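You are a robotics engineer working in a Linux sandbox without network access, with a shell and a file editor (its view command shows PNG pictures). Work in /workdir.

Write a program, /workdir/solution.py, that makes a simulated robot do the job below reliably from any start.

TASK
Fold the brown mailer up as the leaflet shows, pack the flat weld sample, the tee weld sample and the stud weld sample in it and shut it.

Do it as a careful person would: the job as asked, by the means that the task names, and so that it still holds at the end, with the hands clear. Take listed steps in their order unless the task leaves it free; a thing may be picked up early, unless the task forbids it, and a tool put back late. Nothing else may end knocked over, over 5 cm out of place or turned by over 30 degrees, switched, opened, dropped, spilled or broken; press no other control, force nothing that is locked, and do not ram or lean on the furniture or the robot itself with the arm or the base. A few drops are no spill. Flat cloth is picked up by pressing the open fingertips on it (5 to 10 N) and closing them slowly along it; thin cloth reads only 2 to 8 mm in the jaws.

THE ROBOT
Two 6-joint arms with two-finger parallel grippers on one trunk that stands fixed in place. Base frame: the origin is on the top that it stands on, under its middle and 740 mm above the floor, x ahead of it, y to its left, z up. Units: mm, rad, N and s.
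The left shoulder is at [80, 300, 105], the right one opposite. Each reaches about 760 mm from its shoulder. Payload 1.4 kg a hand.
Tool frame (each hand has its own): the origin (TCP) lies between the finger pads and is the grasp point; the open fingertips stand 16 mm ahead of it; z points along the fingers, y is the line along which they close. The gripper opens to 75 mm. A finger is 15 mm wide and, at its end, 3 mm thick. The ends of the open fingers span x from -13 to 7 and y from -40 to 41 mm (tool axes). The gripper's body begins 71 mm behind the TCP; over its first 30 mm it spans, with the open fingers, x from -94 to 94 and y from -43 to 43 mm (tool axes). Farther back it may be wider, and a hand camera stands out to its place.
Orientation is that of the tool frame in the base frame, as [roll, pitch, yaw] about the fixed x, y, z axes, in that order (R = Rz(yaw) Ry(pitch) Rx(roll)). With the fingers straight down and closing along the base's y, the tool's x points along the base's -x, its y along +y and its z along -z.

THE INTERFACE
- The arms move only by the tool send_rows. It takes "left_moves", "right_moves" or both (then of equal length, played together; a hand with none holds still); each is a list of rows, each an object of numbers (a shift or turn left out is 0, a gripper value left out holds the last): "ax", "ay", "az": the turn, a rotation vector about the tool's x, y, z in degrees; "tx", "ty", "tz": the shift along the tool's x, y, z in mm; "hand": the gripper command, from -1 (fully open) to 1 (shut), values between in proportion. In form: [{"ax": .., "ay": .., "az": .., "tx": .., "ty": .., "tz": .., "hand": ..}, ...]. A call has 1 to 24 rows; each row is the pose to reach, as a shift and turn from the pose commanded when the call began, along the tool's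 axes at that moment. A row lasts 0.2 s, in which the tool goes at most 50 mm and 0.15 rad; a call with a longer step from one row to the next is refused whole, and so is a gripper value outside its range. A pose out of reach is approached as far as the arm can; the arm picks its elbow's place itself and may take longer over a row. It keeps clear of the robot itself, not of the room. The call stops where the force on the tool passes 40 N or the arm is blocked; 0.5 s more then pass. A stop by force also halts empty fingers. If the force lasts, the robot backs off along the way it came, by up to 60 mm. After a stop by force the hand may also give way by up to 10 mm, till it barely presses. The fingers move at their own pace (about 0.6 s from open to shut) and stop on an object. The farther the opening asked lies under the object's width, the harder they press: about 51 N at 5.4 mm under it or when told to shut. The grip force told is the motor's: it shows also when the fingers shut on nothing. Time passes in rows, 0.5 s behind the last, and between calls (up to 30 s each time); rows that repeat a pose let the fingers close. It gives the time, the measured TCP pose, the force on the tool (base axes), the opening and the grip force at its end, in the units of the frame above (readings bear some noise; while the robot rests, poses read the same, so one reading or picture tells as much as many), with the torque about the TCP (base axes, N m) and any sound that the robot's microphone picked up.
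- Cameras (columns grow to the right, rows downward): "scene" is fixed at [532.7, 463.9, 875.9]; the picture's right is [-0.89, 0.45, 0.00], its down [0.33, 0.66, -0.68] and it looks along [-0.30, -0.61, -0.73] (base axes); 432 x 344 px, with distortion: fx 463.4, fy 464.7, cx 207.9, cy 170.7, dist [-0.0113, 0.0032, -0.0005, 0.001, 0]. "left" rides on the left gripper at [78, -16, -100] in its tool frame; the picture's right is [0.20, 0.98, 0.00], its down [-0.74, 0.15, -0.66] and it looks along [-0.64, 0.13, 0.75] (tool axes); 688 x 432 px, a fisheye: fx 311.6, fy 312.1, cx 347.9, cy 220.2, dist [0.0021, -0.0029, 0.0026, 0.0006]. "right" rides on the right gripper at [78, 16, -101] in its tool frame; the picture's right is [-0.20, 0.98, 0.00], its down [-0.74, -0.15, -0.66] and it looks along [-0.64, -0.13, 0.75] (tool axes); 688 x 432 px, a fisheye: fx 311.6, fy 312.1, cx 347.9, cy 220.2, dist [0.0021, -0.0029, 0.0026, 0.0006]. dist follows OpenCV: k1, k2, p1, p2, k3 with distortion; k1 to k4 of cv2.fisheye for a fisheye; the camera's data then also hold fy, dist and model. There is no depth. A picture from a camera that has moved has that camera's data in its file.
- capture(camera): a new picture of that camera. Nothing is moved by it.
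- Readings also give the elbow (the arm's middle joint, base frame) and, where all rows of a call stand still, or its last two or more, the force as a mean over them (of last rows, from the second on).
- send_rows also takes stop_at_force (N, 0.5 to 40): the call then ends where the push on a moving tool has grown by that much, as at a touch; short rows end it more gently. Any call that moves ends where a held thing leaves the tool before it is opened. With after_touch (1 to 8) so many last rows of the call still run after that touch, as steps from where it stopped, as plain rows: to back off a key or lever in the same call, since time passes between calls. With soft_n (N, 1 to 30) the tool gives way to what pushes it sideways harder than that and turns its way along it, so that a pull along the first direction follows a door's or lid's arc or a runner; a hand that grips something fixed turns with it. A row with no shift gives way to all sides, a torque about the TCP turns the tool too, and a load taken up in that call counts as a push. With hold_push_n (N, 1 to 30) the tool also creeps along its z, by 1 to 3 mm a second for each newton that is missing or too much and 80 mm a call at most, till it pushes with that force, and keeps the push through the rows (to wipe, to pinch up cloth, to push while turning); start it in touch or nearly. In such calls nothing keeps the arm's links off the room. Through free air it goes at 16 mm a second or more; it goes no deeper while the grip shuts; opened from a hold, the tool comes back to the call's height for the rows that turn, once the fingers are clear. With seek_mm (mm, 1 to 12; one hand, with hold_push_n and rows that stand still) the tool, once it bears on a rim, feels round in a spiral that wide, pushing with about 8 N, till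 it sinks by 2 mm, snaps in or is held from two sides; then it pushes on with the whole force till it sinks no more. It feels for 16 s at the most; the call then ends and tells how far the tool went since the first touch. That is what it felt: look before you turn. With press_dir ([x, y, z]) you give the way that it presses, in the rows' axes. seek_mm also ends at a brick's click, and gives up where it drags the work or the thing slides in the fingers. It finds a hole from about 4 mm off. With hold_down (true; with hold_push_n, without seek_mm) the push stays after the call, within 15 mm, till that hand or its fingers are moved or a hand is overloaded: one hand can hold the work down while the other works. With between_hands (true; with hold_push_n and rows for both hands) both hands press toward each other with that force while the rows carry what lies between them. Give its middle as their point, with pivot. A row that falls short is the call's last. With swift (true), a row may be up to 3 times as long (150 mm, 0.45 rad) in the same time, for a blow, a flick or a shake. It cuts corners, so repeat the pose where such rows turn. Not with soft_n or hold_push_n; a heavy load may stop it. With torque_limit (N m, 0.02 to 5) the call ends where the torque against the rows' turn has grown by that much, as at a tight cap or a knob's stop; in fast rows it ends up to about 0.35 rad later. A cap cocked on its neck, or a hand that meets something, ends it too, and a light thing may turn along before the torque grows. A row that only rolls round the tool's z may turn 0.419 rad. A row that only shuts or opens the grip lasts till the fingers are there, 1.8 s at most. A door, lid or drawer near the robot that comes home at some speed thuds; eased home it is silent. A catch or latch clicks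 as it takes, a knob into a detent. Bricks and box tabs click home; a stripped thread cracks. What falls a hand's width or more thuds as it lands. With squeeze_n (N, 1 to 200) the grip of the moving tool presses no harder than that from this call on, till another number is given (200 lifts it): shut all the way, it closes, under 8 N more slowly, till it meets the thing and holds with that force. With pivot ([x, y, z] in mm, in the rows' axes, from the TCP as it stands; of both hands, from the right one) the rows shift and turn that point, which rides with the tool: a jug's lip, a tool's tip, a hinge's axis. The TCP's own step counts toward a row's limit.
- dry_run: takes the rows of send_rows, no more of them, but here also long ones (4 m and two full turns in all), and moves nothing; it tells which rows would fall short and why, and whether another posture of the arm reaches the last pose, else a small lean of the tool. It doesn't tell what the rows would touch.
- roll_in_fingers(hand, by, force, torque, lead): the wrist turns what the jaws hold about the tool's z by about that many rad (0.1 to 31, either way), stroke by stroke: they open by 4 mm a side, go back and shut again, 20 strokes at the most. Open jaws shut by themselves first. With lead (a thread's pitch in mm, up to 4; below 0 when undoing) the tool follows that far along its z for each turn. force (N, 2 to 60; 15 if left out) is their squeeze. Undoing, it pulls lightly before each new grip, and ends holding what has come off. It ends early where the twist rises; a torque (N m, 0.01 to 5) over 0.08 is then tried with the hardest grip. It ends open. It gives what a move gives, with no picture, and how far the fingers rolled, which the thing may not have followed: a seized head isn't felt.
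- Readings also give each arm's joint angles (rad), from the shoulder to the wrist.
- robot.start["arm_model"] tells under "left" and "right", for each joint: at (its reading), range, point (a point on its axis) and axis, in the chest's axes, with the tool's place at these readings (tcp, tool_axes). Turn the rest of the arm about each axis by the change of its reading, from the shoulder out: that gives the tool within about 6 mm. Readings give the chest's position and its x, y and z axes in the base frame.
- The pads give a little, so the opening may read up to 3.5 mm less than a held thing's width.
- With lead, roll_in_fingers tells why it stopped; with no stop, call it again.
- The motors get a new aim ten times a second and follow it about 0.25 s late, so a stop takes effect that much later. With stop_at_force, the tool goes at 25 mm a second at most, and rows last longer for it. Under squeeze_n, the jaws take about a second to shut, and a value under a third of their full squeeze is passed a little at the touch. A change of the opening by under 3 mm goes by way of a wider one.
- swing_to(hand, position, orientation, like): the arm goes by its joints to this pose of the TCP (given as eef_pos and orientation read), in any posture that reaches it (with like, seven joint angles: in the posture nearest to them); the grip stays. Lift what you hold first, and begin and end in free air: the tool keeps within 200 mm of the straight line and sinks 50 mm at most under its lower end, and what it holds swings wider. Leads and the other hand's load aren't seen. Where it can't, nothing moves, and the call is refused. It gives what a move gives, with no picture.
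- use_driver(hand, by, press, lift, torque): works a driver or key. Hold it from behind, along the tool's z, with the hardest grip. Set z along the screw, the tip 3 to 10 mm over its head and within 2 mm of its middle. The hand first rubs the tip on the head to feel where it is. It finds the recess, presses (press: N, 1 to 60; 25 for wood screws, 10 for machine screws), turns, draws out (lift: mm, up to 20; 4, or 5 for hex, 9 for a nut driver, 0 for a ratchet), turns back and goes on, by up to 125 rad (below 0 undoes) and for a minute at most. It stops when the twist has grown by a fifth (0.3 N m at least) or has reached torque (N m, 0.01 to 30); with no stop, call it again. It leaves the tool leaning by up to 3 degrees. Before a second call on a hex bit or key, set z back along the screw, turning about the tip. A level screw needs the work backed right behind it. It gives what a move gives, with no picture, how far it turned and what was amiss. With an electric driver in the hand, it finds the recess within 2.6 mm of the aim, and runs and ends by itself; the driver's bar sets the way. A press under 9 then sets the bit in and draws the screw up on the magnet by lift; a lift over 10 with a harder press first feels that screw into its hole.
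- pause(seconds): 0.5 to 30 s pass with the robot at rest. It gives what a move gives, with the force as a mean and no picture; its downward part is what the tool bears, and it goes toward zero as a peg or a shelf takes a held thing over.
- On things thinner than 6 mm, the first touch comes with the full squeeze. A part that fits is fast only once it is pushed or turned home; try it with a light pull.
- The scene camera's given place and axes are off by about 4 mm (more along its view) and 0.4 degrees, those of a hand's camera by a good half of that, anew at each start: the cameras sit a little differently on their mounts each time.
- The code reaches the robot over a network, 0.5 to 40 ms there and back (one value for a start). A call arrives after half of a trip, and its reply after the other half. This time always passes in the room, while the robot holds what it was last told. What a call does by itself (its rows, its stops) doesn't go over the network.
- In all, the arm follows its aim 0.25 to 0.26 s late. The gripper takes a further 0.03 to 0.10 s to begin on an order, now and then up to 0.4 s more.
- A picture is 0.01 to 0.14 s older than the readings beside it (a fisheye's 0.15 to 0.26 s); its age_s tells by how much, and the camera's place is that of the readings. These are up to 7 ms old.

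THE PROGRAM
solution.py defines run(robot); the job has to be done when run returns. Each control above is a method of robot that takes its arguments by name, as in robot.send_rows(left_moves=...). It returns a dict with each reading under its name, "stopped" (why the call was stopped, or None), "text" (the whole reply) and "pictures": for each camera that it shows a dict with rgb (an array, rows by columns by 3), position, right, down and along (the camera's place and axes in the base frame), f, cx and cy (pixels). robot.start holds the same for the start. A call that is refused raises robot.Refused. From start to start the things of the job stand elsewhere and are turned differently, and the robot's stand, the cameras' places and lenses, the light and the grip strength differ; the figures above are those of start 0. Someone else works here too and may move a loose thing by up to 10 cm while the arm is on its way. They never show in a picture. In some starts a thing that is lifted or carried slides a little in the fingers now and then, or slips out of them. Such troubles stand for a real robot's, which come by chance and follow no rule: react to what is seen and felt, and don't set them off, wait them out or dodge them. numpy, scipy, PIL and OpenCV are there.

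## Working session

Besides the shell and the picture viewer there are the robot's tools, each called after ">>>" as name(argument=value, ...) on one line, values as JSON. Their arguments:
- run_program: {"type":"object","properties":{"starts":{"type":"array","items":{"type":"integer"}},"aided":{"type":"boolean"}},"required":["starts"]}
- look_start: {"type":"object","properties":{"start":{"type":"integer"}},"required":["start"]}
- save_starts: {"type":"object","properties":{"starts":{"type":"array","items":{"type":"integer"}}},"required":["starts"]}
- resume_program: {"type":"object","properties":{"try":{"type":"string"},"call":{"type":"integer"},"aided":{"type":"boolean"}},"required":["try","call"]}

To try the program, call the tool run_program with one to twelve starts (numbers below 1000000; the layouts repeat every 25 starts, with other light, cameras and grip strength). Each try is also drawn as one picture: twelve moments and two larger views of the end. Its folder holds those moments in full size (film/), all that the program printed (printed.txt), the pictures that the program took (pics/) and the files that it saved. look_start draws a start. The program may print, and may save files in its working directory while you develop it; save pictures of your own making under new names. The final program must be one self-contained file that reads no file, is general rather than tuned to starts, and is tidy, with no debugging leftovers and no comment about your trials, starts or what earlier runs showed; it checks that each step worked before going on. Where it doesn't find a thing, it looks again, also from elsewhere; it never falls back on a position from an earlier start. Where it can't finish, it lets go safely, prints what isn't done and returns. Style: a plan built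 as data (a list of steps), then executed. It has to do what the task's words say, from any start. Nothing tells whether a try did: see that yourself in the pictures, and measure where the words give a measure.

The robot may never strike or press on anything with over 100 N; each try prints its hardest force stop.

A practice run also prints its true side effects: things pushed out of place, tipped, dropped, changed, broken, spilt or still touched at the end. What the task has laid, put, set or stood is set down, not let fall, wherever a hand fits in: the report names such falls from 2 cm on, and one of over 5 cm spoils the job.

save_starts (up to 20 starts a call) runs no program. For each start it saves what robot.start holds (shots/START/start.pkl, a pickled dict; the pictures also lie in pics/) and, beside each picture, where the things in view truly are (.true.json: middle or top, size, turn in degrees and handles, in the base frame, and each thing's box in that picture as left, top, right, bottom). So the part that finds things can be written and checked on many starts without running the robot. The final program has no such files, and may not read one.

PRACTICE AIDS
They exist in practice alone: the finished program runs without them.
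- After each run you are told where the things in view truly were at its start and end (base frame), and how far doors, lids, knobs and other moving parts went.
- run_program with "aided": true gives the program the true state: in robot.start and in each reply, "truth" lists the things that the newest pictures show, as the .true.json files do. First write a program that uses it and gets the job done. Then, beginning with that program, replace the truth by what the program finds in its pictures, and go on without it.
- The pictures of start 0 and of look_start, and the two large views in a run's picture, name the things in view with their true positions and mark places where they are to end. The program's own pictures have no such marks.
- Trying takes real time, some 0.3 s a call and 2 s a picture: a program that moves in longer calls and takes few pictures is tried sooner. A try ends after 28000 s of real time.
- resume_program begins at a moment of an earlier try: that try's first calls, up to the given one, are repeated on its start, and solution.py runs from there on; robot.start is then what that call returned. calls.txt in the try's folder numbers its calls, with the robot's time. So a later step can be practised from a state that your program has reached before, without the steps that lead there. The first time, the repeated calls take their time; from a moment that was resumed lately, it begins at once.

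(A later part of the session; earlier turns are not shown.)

```bash
cd /workdir; ls; wc -l src/*; cat dev/mk2; cat dev/fake2; cat dev/s
```

```text
__pycache__
dev
pics
runs
shots
solution.py
src
start0
    93 src/a_geom.py
    92 src/b_box.py
   141 src/c_arm.py
   225 src/d_rig.py
    71 src/e_view.py
    97 src/e_z_samples.py
   458 src/f_eyes.py
   522 src/g_job.py
   146 src/h_pack.py
   105 src/i_shut.py
    56 src/y_plan.py
  2006 total
#!/bin/bash
# mk2 [cheat] < experiment : solution.py = src + dev tail + experiment
cd /workdir; cat src/[a-y]_*.py dev/devtail.py $([ -n "$1" ] && echo dev/cheat.py) - > solution.py; python3 -m py_compile solution.py
#!/usr/bin/env python3
# fake2 start [run call]: offline pass of solution.py with a perfect robot and blind eyes; prints margins per step
import sys,os,pickle,json,glob,numpy as np
os.makedirs('/tmp/fake',exist_ok=True); os.chdir('/tmp/fake')
G={'__name__':'x'}; exec(compile(open('/workdir/solution.py').read(),'solution.py','exec'),G); globals().update({k:v for k,v in G.items() if k not in('print','__name__')})
n=int(sys.argv[1]); st=pickle.load(open(f'/workdir/shots/{n%25}/start.pkl','rb')); T={}
for f in glob.glob(f'/workdir/shots/{n%25}/pics/*.true.json'):
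    t=json.load(open(f)); T.update({x['name']:x for x in (t if isinstance(t,list) else t['things'])})
st['truth']=list(T.values())
class R:
    Refused=Exception
    def __init__(s):
        s.start=st; s.a={h:Arm(st,h) for h in HANDS}; s.clock=0; s.pics=0; s.reset()
        if len(sys.argv)>2:
            m=[m for m in pickle.load(open(glob.glob(f'/workdir/runs/{sys.argv[2]}*/marks.pkl')[0],'rb')) if m['calls']==int(sys.argv[3])][-1]
            for h in HANDS: s.a[h].__dict__.update(m['arms'][h])
            s.clock=m['clock']; s.start=dict(st,**s.reply()); s.start.pop('truth')
    def reset(s): s.w=dict(gap=999,pole=999,table=999,short=0)
    def reply(s):
        r=dict(clock=s.clock,stopped=None,text='')
        for h,a in s.a.items():
            q=np.zeros(7); q[JOINTS]=a.joints; t=a.chain(a.joints)[0]
            r.update({h+'_eef_pos':t[:3,3],h+'_orientation':Rotation.from_matrix(t[:3,:3]).as_euler('xyz'),h+'_joint angles':q,h+'_width':a.width,h+'_contact_force':np.zeros(3),h+'_wrist_torque':np.zeros(3),h+'_finger_force':50*(a.width<=MINW[0]+.01 and a.width>1)})
        return r
    def send_rows(s,left_moves=None,right_moves=None,**o):
        M={h:m for h,m in(('left',left_moves),('right',right_moves)) if m}; c0={h:s.a[h].commanded for h in M}
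        for i in range(len(list(M.values())[0])):
            for h in M:
                a=s.a[h]; m=M[h][i]; t=c0[h]@rigid(rotation(np.radians([m['ax'],m['ay'],m['az']])),[m['tx'],m['ty'],m['tz']]); d=apart(a.commanded,t); assert d[0]<=50 and d[1]<8.59,d
                a.commanded=t; q=a.solve(t,a.joints)[0]; a.joints=np.clip(q,a.range[:,0],a.range[:,1]); s.w['short']=max(s.w['short'],np.degrees(abs(q-a.joints).max()))
                if 'hand' in m: a.width=max(MINW[0]*(a.width>=MINW[0]),37.5*(1-m['hand']))+(9 if 14==o.get('squeeze_n') else 0)
                a.offsets=JOB[0].rig.arms[h].offsets; S=a.spheres(); s.w['pole']=min(s.w['pole'],clearance(S,POLE)); Z=S[:-2][S[:-2,3]>7]; s.w['table']=min(s.w['table'],(Z[:,2]-Z[:,3]).min())
            s.w['gap']=min(s.w['gap'],clearance(s.a['left'].spheres(),s.a['right'].spheres())); s.clock+=.2
        s.clock+=.5; return s.reply()
    def pause(s,seconds): s.clock+=seconds; return s.reply()
    def capture(s,camera): s.pics+=1; return dict(pictures=st['pictures'])
MINW=[2.5]
def withw(name,w):
    f=getattr(Job,name,None)
    def g(*a):
        MINW[0]=w; r=f(*a); MINW[0]=2.5; return r
    if f: setattr(Job,name,g)
withw('roll_in',9); withw('pinch_side',9)
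_pick=Job.pick
def pick(s,hand,name): MINW[0]=SAMPLES[name][0]-1; return _pick(s,hand,name)
Job.pick=pick
_sd=Job.set_down
def sd(s,hand,name,goal):
    _sd(s,hand,name,goal); MINW[0]=2.5
Job.set_down=sd
def places(s):
    out={}
    for k in SAMPLES:
        t=T.get(k+' weld sample',dict(centre=[150,600],yaw=0)); out[k]=(1,s.sample(k) or (*t['centre'][:2],t['yaw']+(90 if k=='tee' else 0)))
    return out
Eyes.samples_in=lambda s,p:places(s); Eyes.plan=lambda *a:None; Eyes.glance=lambda *a:None; Eyes.sample_inside=lambda s,k:None
def note(s):
    s.table[:]=-1; s.table[(-100+420)//5:(320+420)//5,(-700+720)//5:((435 if n%25 in(11,17,23) else 700)+720)//5]=1
    s.table[(15+420)//5:(110+420)//5,(190+720)//5:(410+720)//5]=-1
    for k,v in places(s).items(): s.sightings[k]=[v]
Eyes.note_table=note; Eyes.unaimed=lambda *a:False
_seat=Job.seat
def seat(s,*a): _seat(s,*a); s.rig.sounds.append('click')
Job.seat=seat
_cw=Job.curl_wing
def cw(s,h,side): _cw(s,h,side); s.eyes.expect('wing'+side,89,1); s.eyes.tell_arms()
Job.curl_wing=cw
_ex=Eyes.expect
Eyes.expect=lambda s,k,a,sp=8:_ex(s,k,90 if (k,a)==('lid',70) else a,sp)
JOB=[]; _init=Job.__init__
def init(s,r): _init(s,r); JOB.append(s)
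Job.__init__=init; r=R()
def look(s,cam,*a,**k): r.pics+=1; Dev.truth=s.mailer; s.tell_arms(); return True
def locate(s,*a): s.state[:3]=Dev.truth.place; return True
Eyes.look=look; Eyes.locate=locate; Eyes.fit=lambda *a:True
_prise=Job.prise
Job.prise=lambda *a:_prise(*a)*0+(20 if a[4]<4 else 36)
if len(sys.argv)==2: Eyes.see_fingers=lambda *a:None
def mark(job,label): print(Dev.calls,label,'t=%.0f pics=%d'%(r.clock,r.pics),{k:round(v) for k,v in r.w.items()}); r.reset()
G['mark']=mark; G['print']=lambda *a:print(*a) if str(a[0]).startswith(('TROU','#','Try')) else None
G['FAKE']=1; G['run'](r)
#!/bin/bash
# s [pattern-from] : summary of the newest runs, and the tail of each log
n=$(ls /workdir/runs | tail -1 | cut -c1-3)
for d in /workdir/runs/${n}_*; do echo "--- $(basename $d)"; if [ -n "$1" ]; then tail -$1 $d/log.txt | sed 's/  */ /g' | cut -c1-150; else grep -E "^==|TROUB|STOP|FAILED|GAP" $d/log.txt | sed 's/  */ /g'| cut -c1-120; fi; tail -6 $d/printed.txt; done
```

```bash
cd /workdir; cat src/a_geom.py src/b_box.py src/c_arm.py
```

```text
"""Fold a roll-end mailer, pack three weld samples in it and shut it."""
import re
from contextlib import suppress
from copy import copy
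from functools import cached_property
from itertools import chain
from types import SimpleNamespace

import cv2
import numpy as np
from scipy.ndimage import maximum_filter1d
from scipy.sparse.csgraph import dijkstra
from scipy.spatial import ConvexHull
from scipy.spatial.transform import Rotation

AHEAD, ALONG, UP = np.eye(3)
HANDS = ("left", "right")


class Trouble(Exception):
    """A step did not work."""


# ---------------------------------------------------------------- geometry

def sind(a):
    return np.sin(np.radians(a))


def cosd(a):
    return np.cos(np.radians(a))


def unit(v):
    v = np.asarray(v, float)
    return v / np.linalg.norm(v)


def rotation(vector):
    return cv2.Rodrigues(np.asarray(vector, float))[0]


def turn_of(matrix):
    return Rotation.from_matrix(matrix).as_rotvec()


def rigid(matrix=np.eye(3), point=(0, 0, 0)):
    out = np.eye(4)
    out[:3, :3], out[:3, 3] = matrix, point
    return out


def shift(x=0.0, y=0.0, z=0.0):
    return rigid(point=(x, y, z))


def turn(axis, degrees, about=(0, 0, 0)):
    matrix = rotation(unit(axis) * np.radians(degrees))
    return rigid(matrix, about - matrix @ about)


def pose(point, z, x):
    """The frame at a point with the given z axis and its x axis as near to x as can be."""
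    z = unit(z)
    x = unit(x - z * np.dot(x, z))
    return rigid(np.column_stack([x, np.cross(z, x), z]), point)


def planar(x, y, yaw):
    return shift(x, y) @ turn(UP, yaw)


def inverse(frame):
    return rigid(frame[:3, :3].T, -frame[:3, :3].T @ frame[:3, 3])


def apply(frame, points):
    return np.asarray(points, float) @ frame[:3, :3].T + frame[:3, 3]


def between(a, b, part):
    matrix = a[:3, :3] @ rotation(turn_of(a[:3, :3].T @ b[:3, :3]) * part)
    return rigid(matrix, a[:3, 3] + (b[:3, 3] - a[:3, 3]) * part)


def apart(a, b):
    """Distance in mm and angle in degrees between two frames."""
    return np.linalg.norm(a[:3, 3] - b[:3, 3]), np.degrees(np.linalg.norm(turn_of(a[:3, :3].T @ b[:3, :3])))


def wrap(degrees, period=360):
    return (degrees + period / 2) % period - period / 2


# ---------------------------------------------------------------- the mailer
# Mailer frame: origin under the middle of the floor panel, y toward the lid, z up.

CARD = 3.0
OPPOSITE = {"+": "-", "-": "+"}


def mirrored(half):
    return half + [(-x, y) for x, y in reversed(half)]


def make_panels():
    """name: (parent, point on the crease, outward direction, outline), all in the flat blank."""
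    ear = [(85, 110.4), (108, 109.2), (133, 95), (133, 59), (129, 54.4), (85, 54.4)]
    panels = {
        "floor": (None, (0, 0), (1, 0), mirrored([(88.2, -51.6), (88.2, 51.5)])),
        "front": ("floor", (0, -51.6), (0, -1), mirrored(
            [(3.5, -104), (8, -107.6), (9.5, -112.8), (86, -112.8), (86, -51.6)])),
        "back": ("floor", (0, 51.5), (0, 1), mirrored([(86, 51.5), (86, 112.4)])),
        "lid": ("back", (0, 112.4), (0, 1), mirrored([(78.5, 112.4), (78.5, 212)])),
        "tuck": ("lid", (0, 212), (0, 1), mirrored(
            [(73.3, 212), (73.3, 248), (70.6, 258), (63.3, 265.3), (53.3, 268)])),
    }
    for side, sign in (("+", 1), ("-", -1)):
        for name, parent, x, y, outline in (
                ("wing", "lid", 77.1, 171, [(77.1, 115), (92, 119), (104, 127), (118, 141), (129.6, 157),
                                            (129.4, 186), (82, 205), (77.1, 205)]),
                ("back ear", "back", 85, 82, ear),
                ("front ear", "front", 85, -82, [(x, -y) for x, y in ear]),
                ("outer", "floor", 88.2, 0, [(88.2, -52.6), (149.3, -52.6), (149.3, 52.6), (88.2, 52.6)]),
                ("top", "outer" + side, 149.3, 0, [(149.3, -50), (156.2, -50), (156.2, 50), (149.3, 50)]),
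                ("inner", "top" + side, 156.2, 0, [(156.2, -49.5), (215.5, -46.5), (215.5, -9), (218.5, -8),
                                                   (218.5, 8), (215.5, 9), (215.5, 46.5), (156.2, 49.5)])):
            panels[name + side] = (parent, (sign * x, y), (sign, 0), [(sign * a, b) for a, b in outline])
    return panels


PANELS = make_panels()
HULLS = {name: ConvexHull(panel[3]).equations for name, panel in PANELS.items()}
HINGES = [name for name in PANELS if name != "floor"]
# Crease frames: x away from the crease along the flat panel, y along the crease, z out of the inner face.
CREASE = {name: pose((*point, CARD / 2), UP, np.array([*out, 0.0])) for name, (_, point, out, _) in PANELS.items()}


def fold(degrees):
    """A fold about a crease, in that crease's frame."""
    c, s = cosd(degrees), sind(degrees)
    return np.array([[c, 0, -s, 0], [0, 1, 0, 0], [s, 0, c, 0], [0, 0, 0, 1]])


def lineage(name):
    """The creases that a panel hangs on."""
    return [] if name == "floor" else [name] + lineage(PANELS[name][0])


class Mailer:
    """Where the mailer lies and how far each crease is folded."""

    def __init__(self, place=(0, 0, 0), angles=None):
        self.place = np.array(place, float)
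        self.angles = dict.fromkeys(HINGES, 0.0) | (angles or {})
        self.frame = planar(*self.place)
        self.moved = {"floor": self.frame}
        for name in HINGES:
            self.moved[name] = self.flap(name) @ inverse(CREASE[name])
        self.panels = np.array(list(self.moved.values()))  # from the flat blank to where each panel now is

    def but(self, angles):
        return Mailer(self.place, self.angles | angles)

    def crease(self, name):
        """The crease's frame, fixed to the parent panel."""
        return self.moved[PANELS[name][0]] @ CREASE[name]

    def flap(self, name):
        """The crease's frame, fixed to the panel itself."""
        return self.crease(name) @ fold(self.angles[name])

    def distances(self, spheres, touched=()):
        """How far spheres (x, y, z, radius) stay from each raised panel that doesn't hang on a touched crease."""
        out = {}
        for name, frame in self.moved.items():
            if name in self.raised and not set(lineage(name)) & set(touched):
                flat = apply(inverse(frame), spheres[:, :3])
                beside = (flat[:, :2] @ HULLS[name][:, :2].T + HULLS[name][:, 2]).max(1).clip(0)
                out[name] = (np.hypot(beside, flat[:, 2] - CARD / 2) - spheres[:, 3]).min() - CARD / 2
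        return out

    @cached_property
    def raised(self):
        return {name for name, frame in self.moved.items() if max(PANELS[name][3] @ frame[2, :2]) + frame[2, 3] > 12}

# ---------------------------------------------------------------- the arms
# All hand poses are those of the point between the fingertips, with the tool's axes.

JOINTS = [0, 1, 3, 4, 5, 6]
FINGERTIP = shift(1.5, 0, 16)
HALF_TURN = turn(UP, 180)
STRAIGHT_ELBOW = 0.45
STIFFNESS = np.array([300, 450, 450, 11, 12, 11.0])  # N m / rad, of the joints' servos
FLEX = np.array([0, 0.5, 0, 10, 10, 10]) / 1000  # rad / N m, unseen by the motors
POLE = np.array([(0, 0, 20, 50), (0, 0, 60, 40)] + [(0, 0, z, 20) for z in range(100, 600, 30)], float)


def hand_spheres(width, side):
    """The hand as spheres (x, y, z, radius) in the tool frame."""
    spheres = [(-80, 0, -102, 15), (10, 4 * side, -118, 8), (35, 8 * side, -113, 8), (58, 12 * side, -108, 8),
               (81, 16 * side, -103, 16)]
    spheres += [(-44, 0, z, 31) for z in (-110, -140, -172)] + [(x, 0, -76, 18) for x in (-5, -42, -78)]
    for sign in (-1, 1):
        spheres += [(x, sign * max(32, width / 2 + 20), -74, 17) for x in (-5, -42, -78)]
        spheres += [(x, sign * (width / 2 + r - 2), z, r) for x, z, r in (
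            (4, 13, 3), (-2, 13, 3), (3, 5, 4), (-7, 5, 4), (2, -7, 6), (-15, -7, 6), (0, -24, 9), (-26, -24, 9),
            (-3, -45, 13), (-28, -45, 13), (-50, -50, 11))]
    return np.array(spheres, float)


def clearance(a, b):
    return (np.linalg.norm(a[:, None, :3] - b[None, :, :3], axis=2) - a[:, None, 3] - b[None, :, 3]).min()


class Arm:
    """One arm's kinematics, with the errors of its joints and its footing that the pictures have shown."""

    def __init__(self, start, name):
        model, chest = start["arm_model"][name], np.array(start["chest position"])
        self.name, self.side = name, 1 if name == "right" else -1
        self.home = np.array(model["at"])[JOINTS]
        self.range = np.array(model["range"])[JOINTS]
        self.range[2, 0] = STRAIGHT_ELBOW
        self.points = np.array(model["point"])[JOINTS] + chest
        self.axes = np.array([unit(axis) for axis in np.array(model["axis"])[JOINTS]])
        u, _, v = np.linalg.svd(np.array(model["tool_axes"]).T)
        self.tool = rigid(u @ v, np.array(model["tcp"]) + chest)
        self.foot = self.points[0] * (1, 1, 0)
        self.offsets, self.footing = np.zeros(6), np.eye(4)
        self.trim, self.load = np.zeros(6), POLE[:0]
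        self.joints = self.home
        self.read(start)
        self.commanded, self.goal = self.tcp, self.tip()

    def read(self, reply):
        name = self.name
        self.tcp = rigid(Rotation.from_euler("xyz", reply[name + "_orientation"]).as_matrix(),
                         reply[name + "_eef_pos"])
        self.joints = self.solve(self.tcp, np.array(reply[name + "_joint angles"])[JOINTS])[0]
        self.width = reply[name + "_width"]
        self.gripping = self.width > 1 and reply[name + "_finger_force"] > 3
        self.force = np.array(reply[name + "_contact_force"])

    def chain(self, q):
        """The tool frame, and each joint's point and axis."""
        matrix, offset, points, axes = np.eye(3), np.zeros(3), [], []
        for point, axis, angle in zip(self.points, self.axes, q - self.home):
            points.append(matrix @ point + offset)
            axes.append(matrix @ axis)
            matrix = matrix @ rotation(axis * angle)
            offset = points[-1] - matrix @ point
        return rigid(matrix, offset) @ self.tool, np.array(points), np.array(axes)

    def solve(self, tcp, q, slack=0.4, stiff=200):
        """Joint angles near q, and up to some slack past their ends, for a tool frame; and the error left."""
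        low, high = self.range[:, 0] - slack, self.range[:, 1] + slack
        low[2] = self.range[2, 0]
        for _ in range(60):
            now, points, axes = self.chain(q)
            error = np.r_[tcp[:3, 3] - now[:3, 3], stiff * turn_of(tcp[:3, :3] @ now[:3, :3].T)]
            jacobian = np.vstack([np.cross(axes, now[:3, 3] - points).T, stiff * axes.T])
            free = np.ones(6, bool)
            for _ in range(2):
                step = (jacobian * free).T @ np.linalg.solve(jacobian * free @ jacobian.T + 9 * np.eye(6), error)
                free &= ~((q <= low) & (step < 0) | (q >= high) & (step > 0))
            if np.abs(step).max() < 1e-4:
                break
            q = np.clip(q + step * min(1, 0.4 / np.abs(step).max()), low, high)
        return q, error

    def within(self, q):
        return np.clip(q, self.range[:, 0] + 0.012, self.range[:, 1] - 0.012)

    def sag(self, q):
        """How far the links' weight bends the joints beyond their readings."""
        tcp, points, axes = self.chain(q)
        masses = ((1.3, points[1:3].mean(0), 2), (1.0, points[2:4].mean(0), 3), (0.45, points[3:5].mean(0), 4),
                  (0.4, points[5], 5), (0.8, apply(tcp, (-35, 0, -80)), 6))
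        torque = np.zeros(6)
        for mass, middle, n in masses:
            torque[:n] -= 9.81e-3 * mass * np.cross(axes[:n], middle - points[:n])[:, 2]
        return FLEX * torque

    def tip(self, q=None):
        """Where the fingertips truly are at these readings."""
        q = self.joints if q is None else q
        return self.footing @ self.chain(q + self.offsets + self.sag(q))[0] @ FINGERTIP

    def readings_for(self, tip):
        """The readings at which the fingertips are at a pose, and the room left to the joints' ends."""
        tcp, q = inverse(self.footing) @ tip @ inverse(FINGERTIP), self.home.copy()
        away = tcp[:3, 3] - 200 * tcp[:3, 2] - self.points[0]
        q[0] = self.axes[0, 2] * np.arctan2(away[1], away[0])
        now, _, axes = self.chain(q)
        q[5] = np.clip(turn_of(tcp[:3, :3] @ now[:3, :3].T) @ axes[5], -2, 2)
        q, error = self.solve(tcp, q)
        q = q - self.offsets - self.sag(q)
        return q, min(*(q - self.range[:, 0]), *(self.range[:, 1] - q), 0.5 - np.linalg.norm(error) / 2)

    def nearest(self, tip, q):
        """Readings near q for a pose, the hand leaning where a joint is at its end; and how far they miss it."""
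        bend = self.offsets + self.sag(q)
        true = copy(self)
        true.home, true.tool = self.home - bend, self.tool @ FINGERTIP
        q, error = true.solve(inverse(self.footing) @ tip, self.within(q), -0.012, 15)
        return q, np.linalg.norm(error[:3])

    def lean_for(self, q, point, force):
        """How far the command has to lead the joints for the hand to push with a force at a point."""
        _, points, axes = self.chain(q)
        return np.cross(axes, point - points) @ force / 1000 / STIFFNESS

    def spheres(self, q=None, width=None):
        """The whole arm as spheres."""
        tcp, points, axes = self.chain((self.joints if q is None else q) + self.offsets)
        tcp, points = self.footing @ tcp, apply(self.footing, points)
        hand = np.vstack([self.load, hand_spheres(self.width if width is None else width, self.side)])
        motor = axes[4] * np.sign((points[4] - points[5]) @ axes[4])
        wrist = points[4] - motor * ((points[4] - points[5]) @ motor)
        links = [(*(wrist + 55 * motor), 34), (*(wrist + 82 * motor), 34), (*points[3], 46),
                 (*((points[3] + wrist + 50 * motor) / 2), 36), (*points[2], 48)]
        links += [(*(points[2] + (points[3] - points[2]) * part), 38) for part in (0.2, 0.4, 0.6, 0.8)]
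        links += [(*(points[1] + (points[2] - points[1]) * part), 36) for part in (0.8, 0.6, 0.4, 0.2)]
        links += [(*points[1], 48), (*points[0][:2], 40, 45)]
        return np.vstack([np.c_[apply(tcp, hand[:, :3]), hand[:, 3]], links])
```

```bash
cd /workdir; cat src/d_rig.py
```

```text
# ---------------------------------------------------------------- moving

ROW_MM, ROW_DEGREES = 42, 7.5
GIVE = 0.12  # mm / N, of the links and pads
NO_PUSH = np.zeros(3)
OVER = 90  # mm, the height at which the fingertips pass over the work


def other(hand):
    return HANDS[hand == "left"]


class Rig:
    """Moves the fingertips to poses in the base frame."""

    def __init__(self, robot):
        self.robot = robot
        self.arms = {hand: Arm(robot.start, hand) for hand in HANDS}
        self.push = dict.fromkeys(HANDS, NO_PUSH)
        self.sounds = []
        self.mailer = Mailer()
        self.random = np.random.default_rng(0)

    def take(self, reply):
        for arm in self.arms.values():
            arm.read(reply)
        self.sounds += re.findall(r"\w+", str(reply.get("heard", "")))
        return reply

    def spheres(self):
        return np.vstack([POLE] + [arm.spheres() for arm in self.arms.values()])

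    def send(self, hand, frames, widths=None, **options):
        """Plays tool frames, one a row, with one opening or one for each. Gives why that ended early, or None."""
        arm = self.arms[hand]
        rows = []
        for before, frame, width in zip([arm.commanded] + frames, frames, np.broadcast_to(widths, len(frames))):
            mm, degrees = apart(before, frame)
            n = int(max(mm / 48, degrees / 8.3)) + 1
            rows += [(between(before, frame, (i + 1) / n), width) for i in range(n)]
        for first in range(0, len(rows), 24):
            moves = []
            for frame, width in rows[first:first + 24]:
                step = inverse(arm.commanded) @ frame
                values = np.r_[step[:3, 3], np.degrees(turn_of(step[:3, :3]))]
                moves.append(dict(zip(("tx", "ty", "tz", "ax", "ay", "az"), values.tolist())))
                if width is not None:
                    moves[-1]["hand"] = float(1 - np.clip(width, 0, 75) / 37.5)
            reply = self.take(self.robot.send_rows(**{hand + "_moves": moves}, **options))
            arm.commanded = frame
            stop = reply["stopped"] or next((str(value) for key, value in reply.items() if "reach" in key), None)
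            if reply["stopped"]:
                self.resume(other(hand))
            if stop and "left the tool" in stop and not len(arm.load):
                arm.commanded = arm.tcp
                done = first + int(re.search(r"row (\d+)", stop).group(1)) - 1
                return self.send(hand, *map(list, zip(*rows[done:])), **options)
            if stop:
                arm.commanded, arm.goal, arm.trim, self.push[hand] = arm.tcp, arm.tip(), np.zeros(6), NO_PUSH
                return stop
        return None

    def resume(self, hand):
        """A stop also ends the other hand's push, so that is taken up again."""
        arm, push = self.arms[hand], self.push[hand]
        arm.commanded, self.push[hand] = arm.tcp, NO_PUSH
        if push.any():
            self.move(hand, [arm.goal], push=push)

    def command(self, hand, tip, push, near):
        """The joint command for the fingertips to be at a pose and push with a force."""
        arm = self.arms[hand]
        q, miss = arm.nearest(shift(*(GIVE * push)) @ tip, near)
        if miss > 15:
            raise Trouble("a pose is out of the %s arm's reach" % hand)
        return arm.within(q + arm.trim + arm.lean_for(q, tip[:3, 3], push))

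    def move(self, hand, tips, widths=None, push=NO_PUSH, mm=30, degrees=6, rest=0, **options):
        """Goes in straight lines through poses; the push is reached at the first of them."""
        arm = self.arms[hand]
        rows, q, push = [], arm.joints, np.asarray(push, float)
        for tip, width in zip(tips, np.broadcast_to(widths, len(tips))):
            distance, angle = apart(arm.goal, tip)
            n = int(max(distance / mm, angle / degrees, np.linalg.norm(push - self.push[hand]) / 7)) + 1
            for part in np.arange(1, n + 1) / n:
                q = self.command(hand, between(arm.goal, tip, part), self.push[hand] * (1 - part) + push * part, q)
                rows.append((arm.chain(q)[0], width))
            arm.goal, self.push[hand] = tip, push
        return self.send(hand, *map(list, zip(*rows, *rows[-1:] * rest)), **options)

    def grip(self, hand, width, squeeze=200):
        """Works the jaws where the hand stands. Gives the opening."""
        arm = self.arms[hand]
        self.send(hand, [arm.commanded] * 2, width, squeeze_n=squeeze)
        return arm.width

    def settle(self, hand, mm=2):
        """Leads the command until the soft joints have the fingertips at their goal."""
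        arm = self.arms[hand]
        for _ in range(3):
            error = arm.nearest(arm.goal, arm.joints)[0] - arm.joints
            if max(apart(arm.tip(), arm.tip(arm.joints + error))) < mm:
                break
            arm.trim = np.clip(arm.trim + 0.75 * error, -0.08, 0.08)
            self.move(hand, [arm.goal], push=self.push[hand], rest=1)

    def rise(self, hand, height, width=None):
        """Straight up till the fingertips have that height."""
        arm = self.arms[hand]
        if self.push[hand].any():
            self.move(hand, [shift(z=8) @ arm.goal])
        arm.trim = np.zeros(6)
        if arm.goal[2, 3] < height - 8:
            self.move(hand, [shift(z=height - arm.goal[2, 3]) @ arm.goal], width)

    def margin(self, hand, q, width, others=POLE, touched=()):
        """The room left in a posture: to other things, the arm's own root, the table, the stand's rear and the mailer."""
        spheres = self.arms[hand].spheres(q, width)
        return min(clearance(spheres, others), clearance(spheres[:-13], spheres[-5:]) - 15,
                   10 + min(z - radius for _, _, z, radius in spheres[:-1] if radius > 14),
                   80 + min(x - radius + 0.35 * z for x, _, z, radius in spheres[:-2]),
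                   *self.mailer.distances(spheres, touched).values())

    def route(self, hand, last, over, width):
        """Joint angles, one set a row, on a clear way to a posture that keeps the fingertips above a height."""
        arm = self.arms[hand]
        first = arm.solve(arm.commanded, arm.joints)[0]
        others = np.vstack([POLE, self.arms[other(hand)].spheres()])
        floor = min(over, arm.tip(first)[2, 3], arm.tip(last)[2, 3])

        ends = [(q, self.margin(hand, q, width, others) - 2) for q in (first, last)]

        def margin(q):
            wanted = min(22, *(room + 30 * np.abs(q - end)[:3].max() for end, room in ends))
            return min(self.margin(hand, q, width, others), arm.tip(q)[2, 3] - floor + 35) - wanted

        def rows(a, b):
            tips = [arm.tip(q) for q in np.linspace(a, b, 5)]
            mm, degrees = 4 * np.max(list(map(apart, tips, tips[1:])), 0)
            return list(np.linspace(a, b, int(max(mm / ROW_MM, degrees / ROW_DEGREES)) + 2)[1:])

        if all(margin(q) > 0 for q in rows(first, last)):
            return rows(first, last)
        along = np.linspace(first, last, 5)
        vias = [arm.nearest(shift(*(unit(arm.tip(q)[:3, 3] * (1, 1, 0) - arm.foot) * out + up * UP))
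                            @ arm.tip(q), q)[0] for q in along for out, up in ((-120, 30), (-60, 30), (0, 60), (80, 40))]
        vias += list(arm.within(np.repeat(along, 20, 0) + self.random.normal(0, (0.25, 0.3, 0.35, 0.3, 0.3, 0.3), (100, 6))))
        for enough in (0, -8, -16):
            nodes = np.array([first, last] + [q for q in vias if margin(q) > enough + 3])
            lengths = np.linalg.norm((nodes[:, None] - nodes) * (1, 1, 1, 0.5, 0.5, 0.3), axis=2) ** 1.2 + 0.1
            clear = set()
            for _ in range(150):
                before, way = dijkstra(lengths, indices=1, return_predecessors=True)[1], [0]
                while before[way[-1]] >= 0:
                    way.append(before[way[-1]])
                if way[-1] != 1:
                    break
                for a, b in zip(way, way[1:]):
                    if (a, b) not in clear and not all(margin(q) > enough for q in rows(nodes[a], nodes[b])):
                        lengths[a, b] = lengths[b, a] = 0
                        break
                    clear.add((a, b))
                else:
                    return [q for a, b in zip(way, way[1:]) for q in rows(nodes[a], nodes[b])]
        raise Trouble("there is no clear way for the %s hand" % hand)

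    def travel(self, hand, tip, width=None, over=OVER, push=NO_PUSH):
        """Goes by the joints to a pose, with the fingertips kept above the work on the way."""
        arm = self.arms[hand]
        for extra in (0, 30, 60):
            self.rise(hand, over + extra)
            arm.trim, self.push[hand] = np.zeros(6), NO_PUSH
            last = arm.nearest(shift(z=max(0, over - tip[2, 3])) @ tip, arm.readings_for(tip)[0])[0]
            way = self.route(hand, last, over + extra, max(arm.width, width or 0))
            arm.goal = arm.tip(last)
            stop = self.send(hand, [arm.chain(q)[0] for q in way], width, squeeze_n=200)
            if not stop or apart(arm.tip(), arm.tip(last))[0] < 25:
                break
        else:
            raise Trouble("the %s hand was stopped on its way: %s" % (hand, stop))
        if apart(arm.goal, tip)[0] > 1 or push.any():
            self.move(hand, [tip], push=push)

    def make_way(self, hand, tips, swept=POLE[:0]):
        """Swings the other arm aside, as far as these poses and further swept spheres need it."""
        arm, idle = self.arms[hand], self.arms[other(hand)]
        needed = [arm.within(arm.readings_for(tip)[0]) for tip in tips]
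        needed += [arm.joints + (needed[0] - arm.joints) * part for part in (0.33, 0.67)]
        taken = np.vstack([arm.spheres(q, 75) for q in needed] + [swept])
        if clearance(idle.spheres()[:-5], taken) > 70 or self.push[idle.name].any():
            return
        for degrees in range(5, 90, 16):
            out = apply(turn(UP, -degrees * idle.side), (1, 0, 0))
            aside = pose(idle.foot + 270 * out + 140 * UP, 0.2 * out - UP, -out)
            if clearance(idle.spheres(idle.readings_for(aside)[0])[:-5], taken) > 80:
                break
        self.travel(idle.name, aside, over=130)

    def wait(self, seconds):
        self.take(self.robot.pause(seconds=seconds))

    def room(self, hand, tips, touched=HINGES, width=20):
        """How well an arm can take these poses: the least margin of its joints (rad / 100) and to obstacles (mm)."""
        arm, least, before = self.arms[hand], np.inf, None
        fixed = np.vstack([POLE, [(*self.arms[other(hand)].points[0][:2], z, 72) for z in (50, 110, 170)]])
        for tip in tips:
            q, room = arm.readings_for(tip)
            if room < -0.3 or before is not None and np.abs(q - before).max() > 2.6:
                return -99
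            least, before = min(least, 100 * room + 4, self.margin(hand, q, width, fixed, touched)), q
        return least

    def choose(self, ways, hands=HANDS, touched=HINGES, width=20):
        """From ways, which map keys to poses, the better ones first: a hand, a key and the hand's way round."""
        tried = []
        for key, tips in ways.items():
            tried += [(self.room(hand, [tip @ flip for tip in tips], touched, width), hand, key, flip)
                      for hand in hands for flip in (np.eye(4), HALF_TURN)]
            room, *best = max(tried, key=lambda option: option[0])
            if room > 12:
                break
        if room < -8:
            raise Trouble("neither arm has room for this step")
        return best
```

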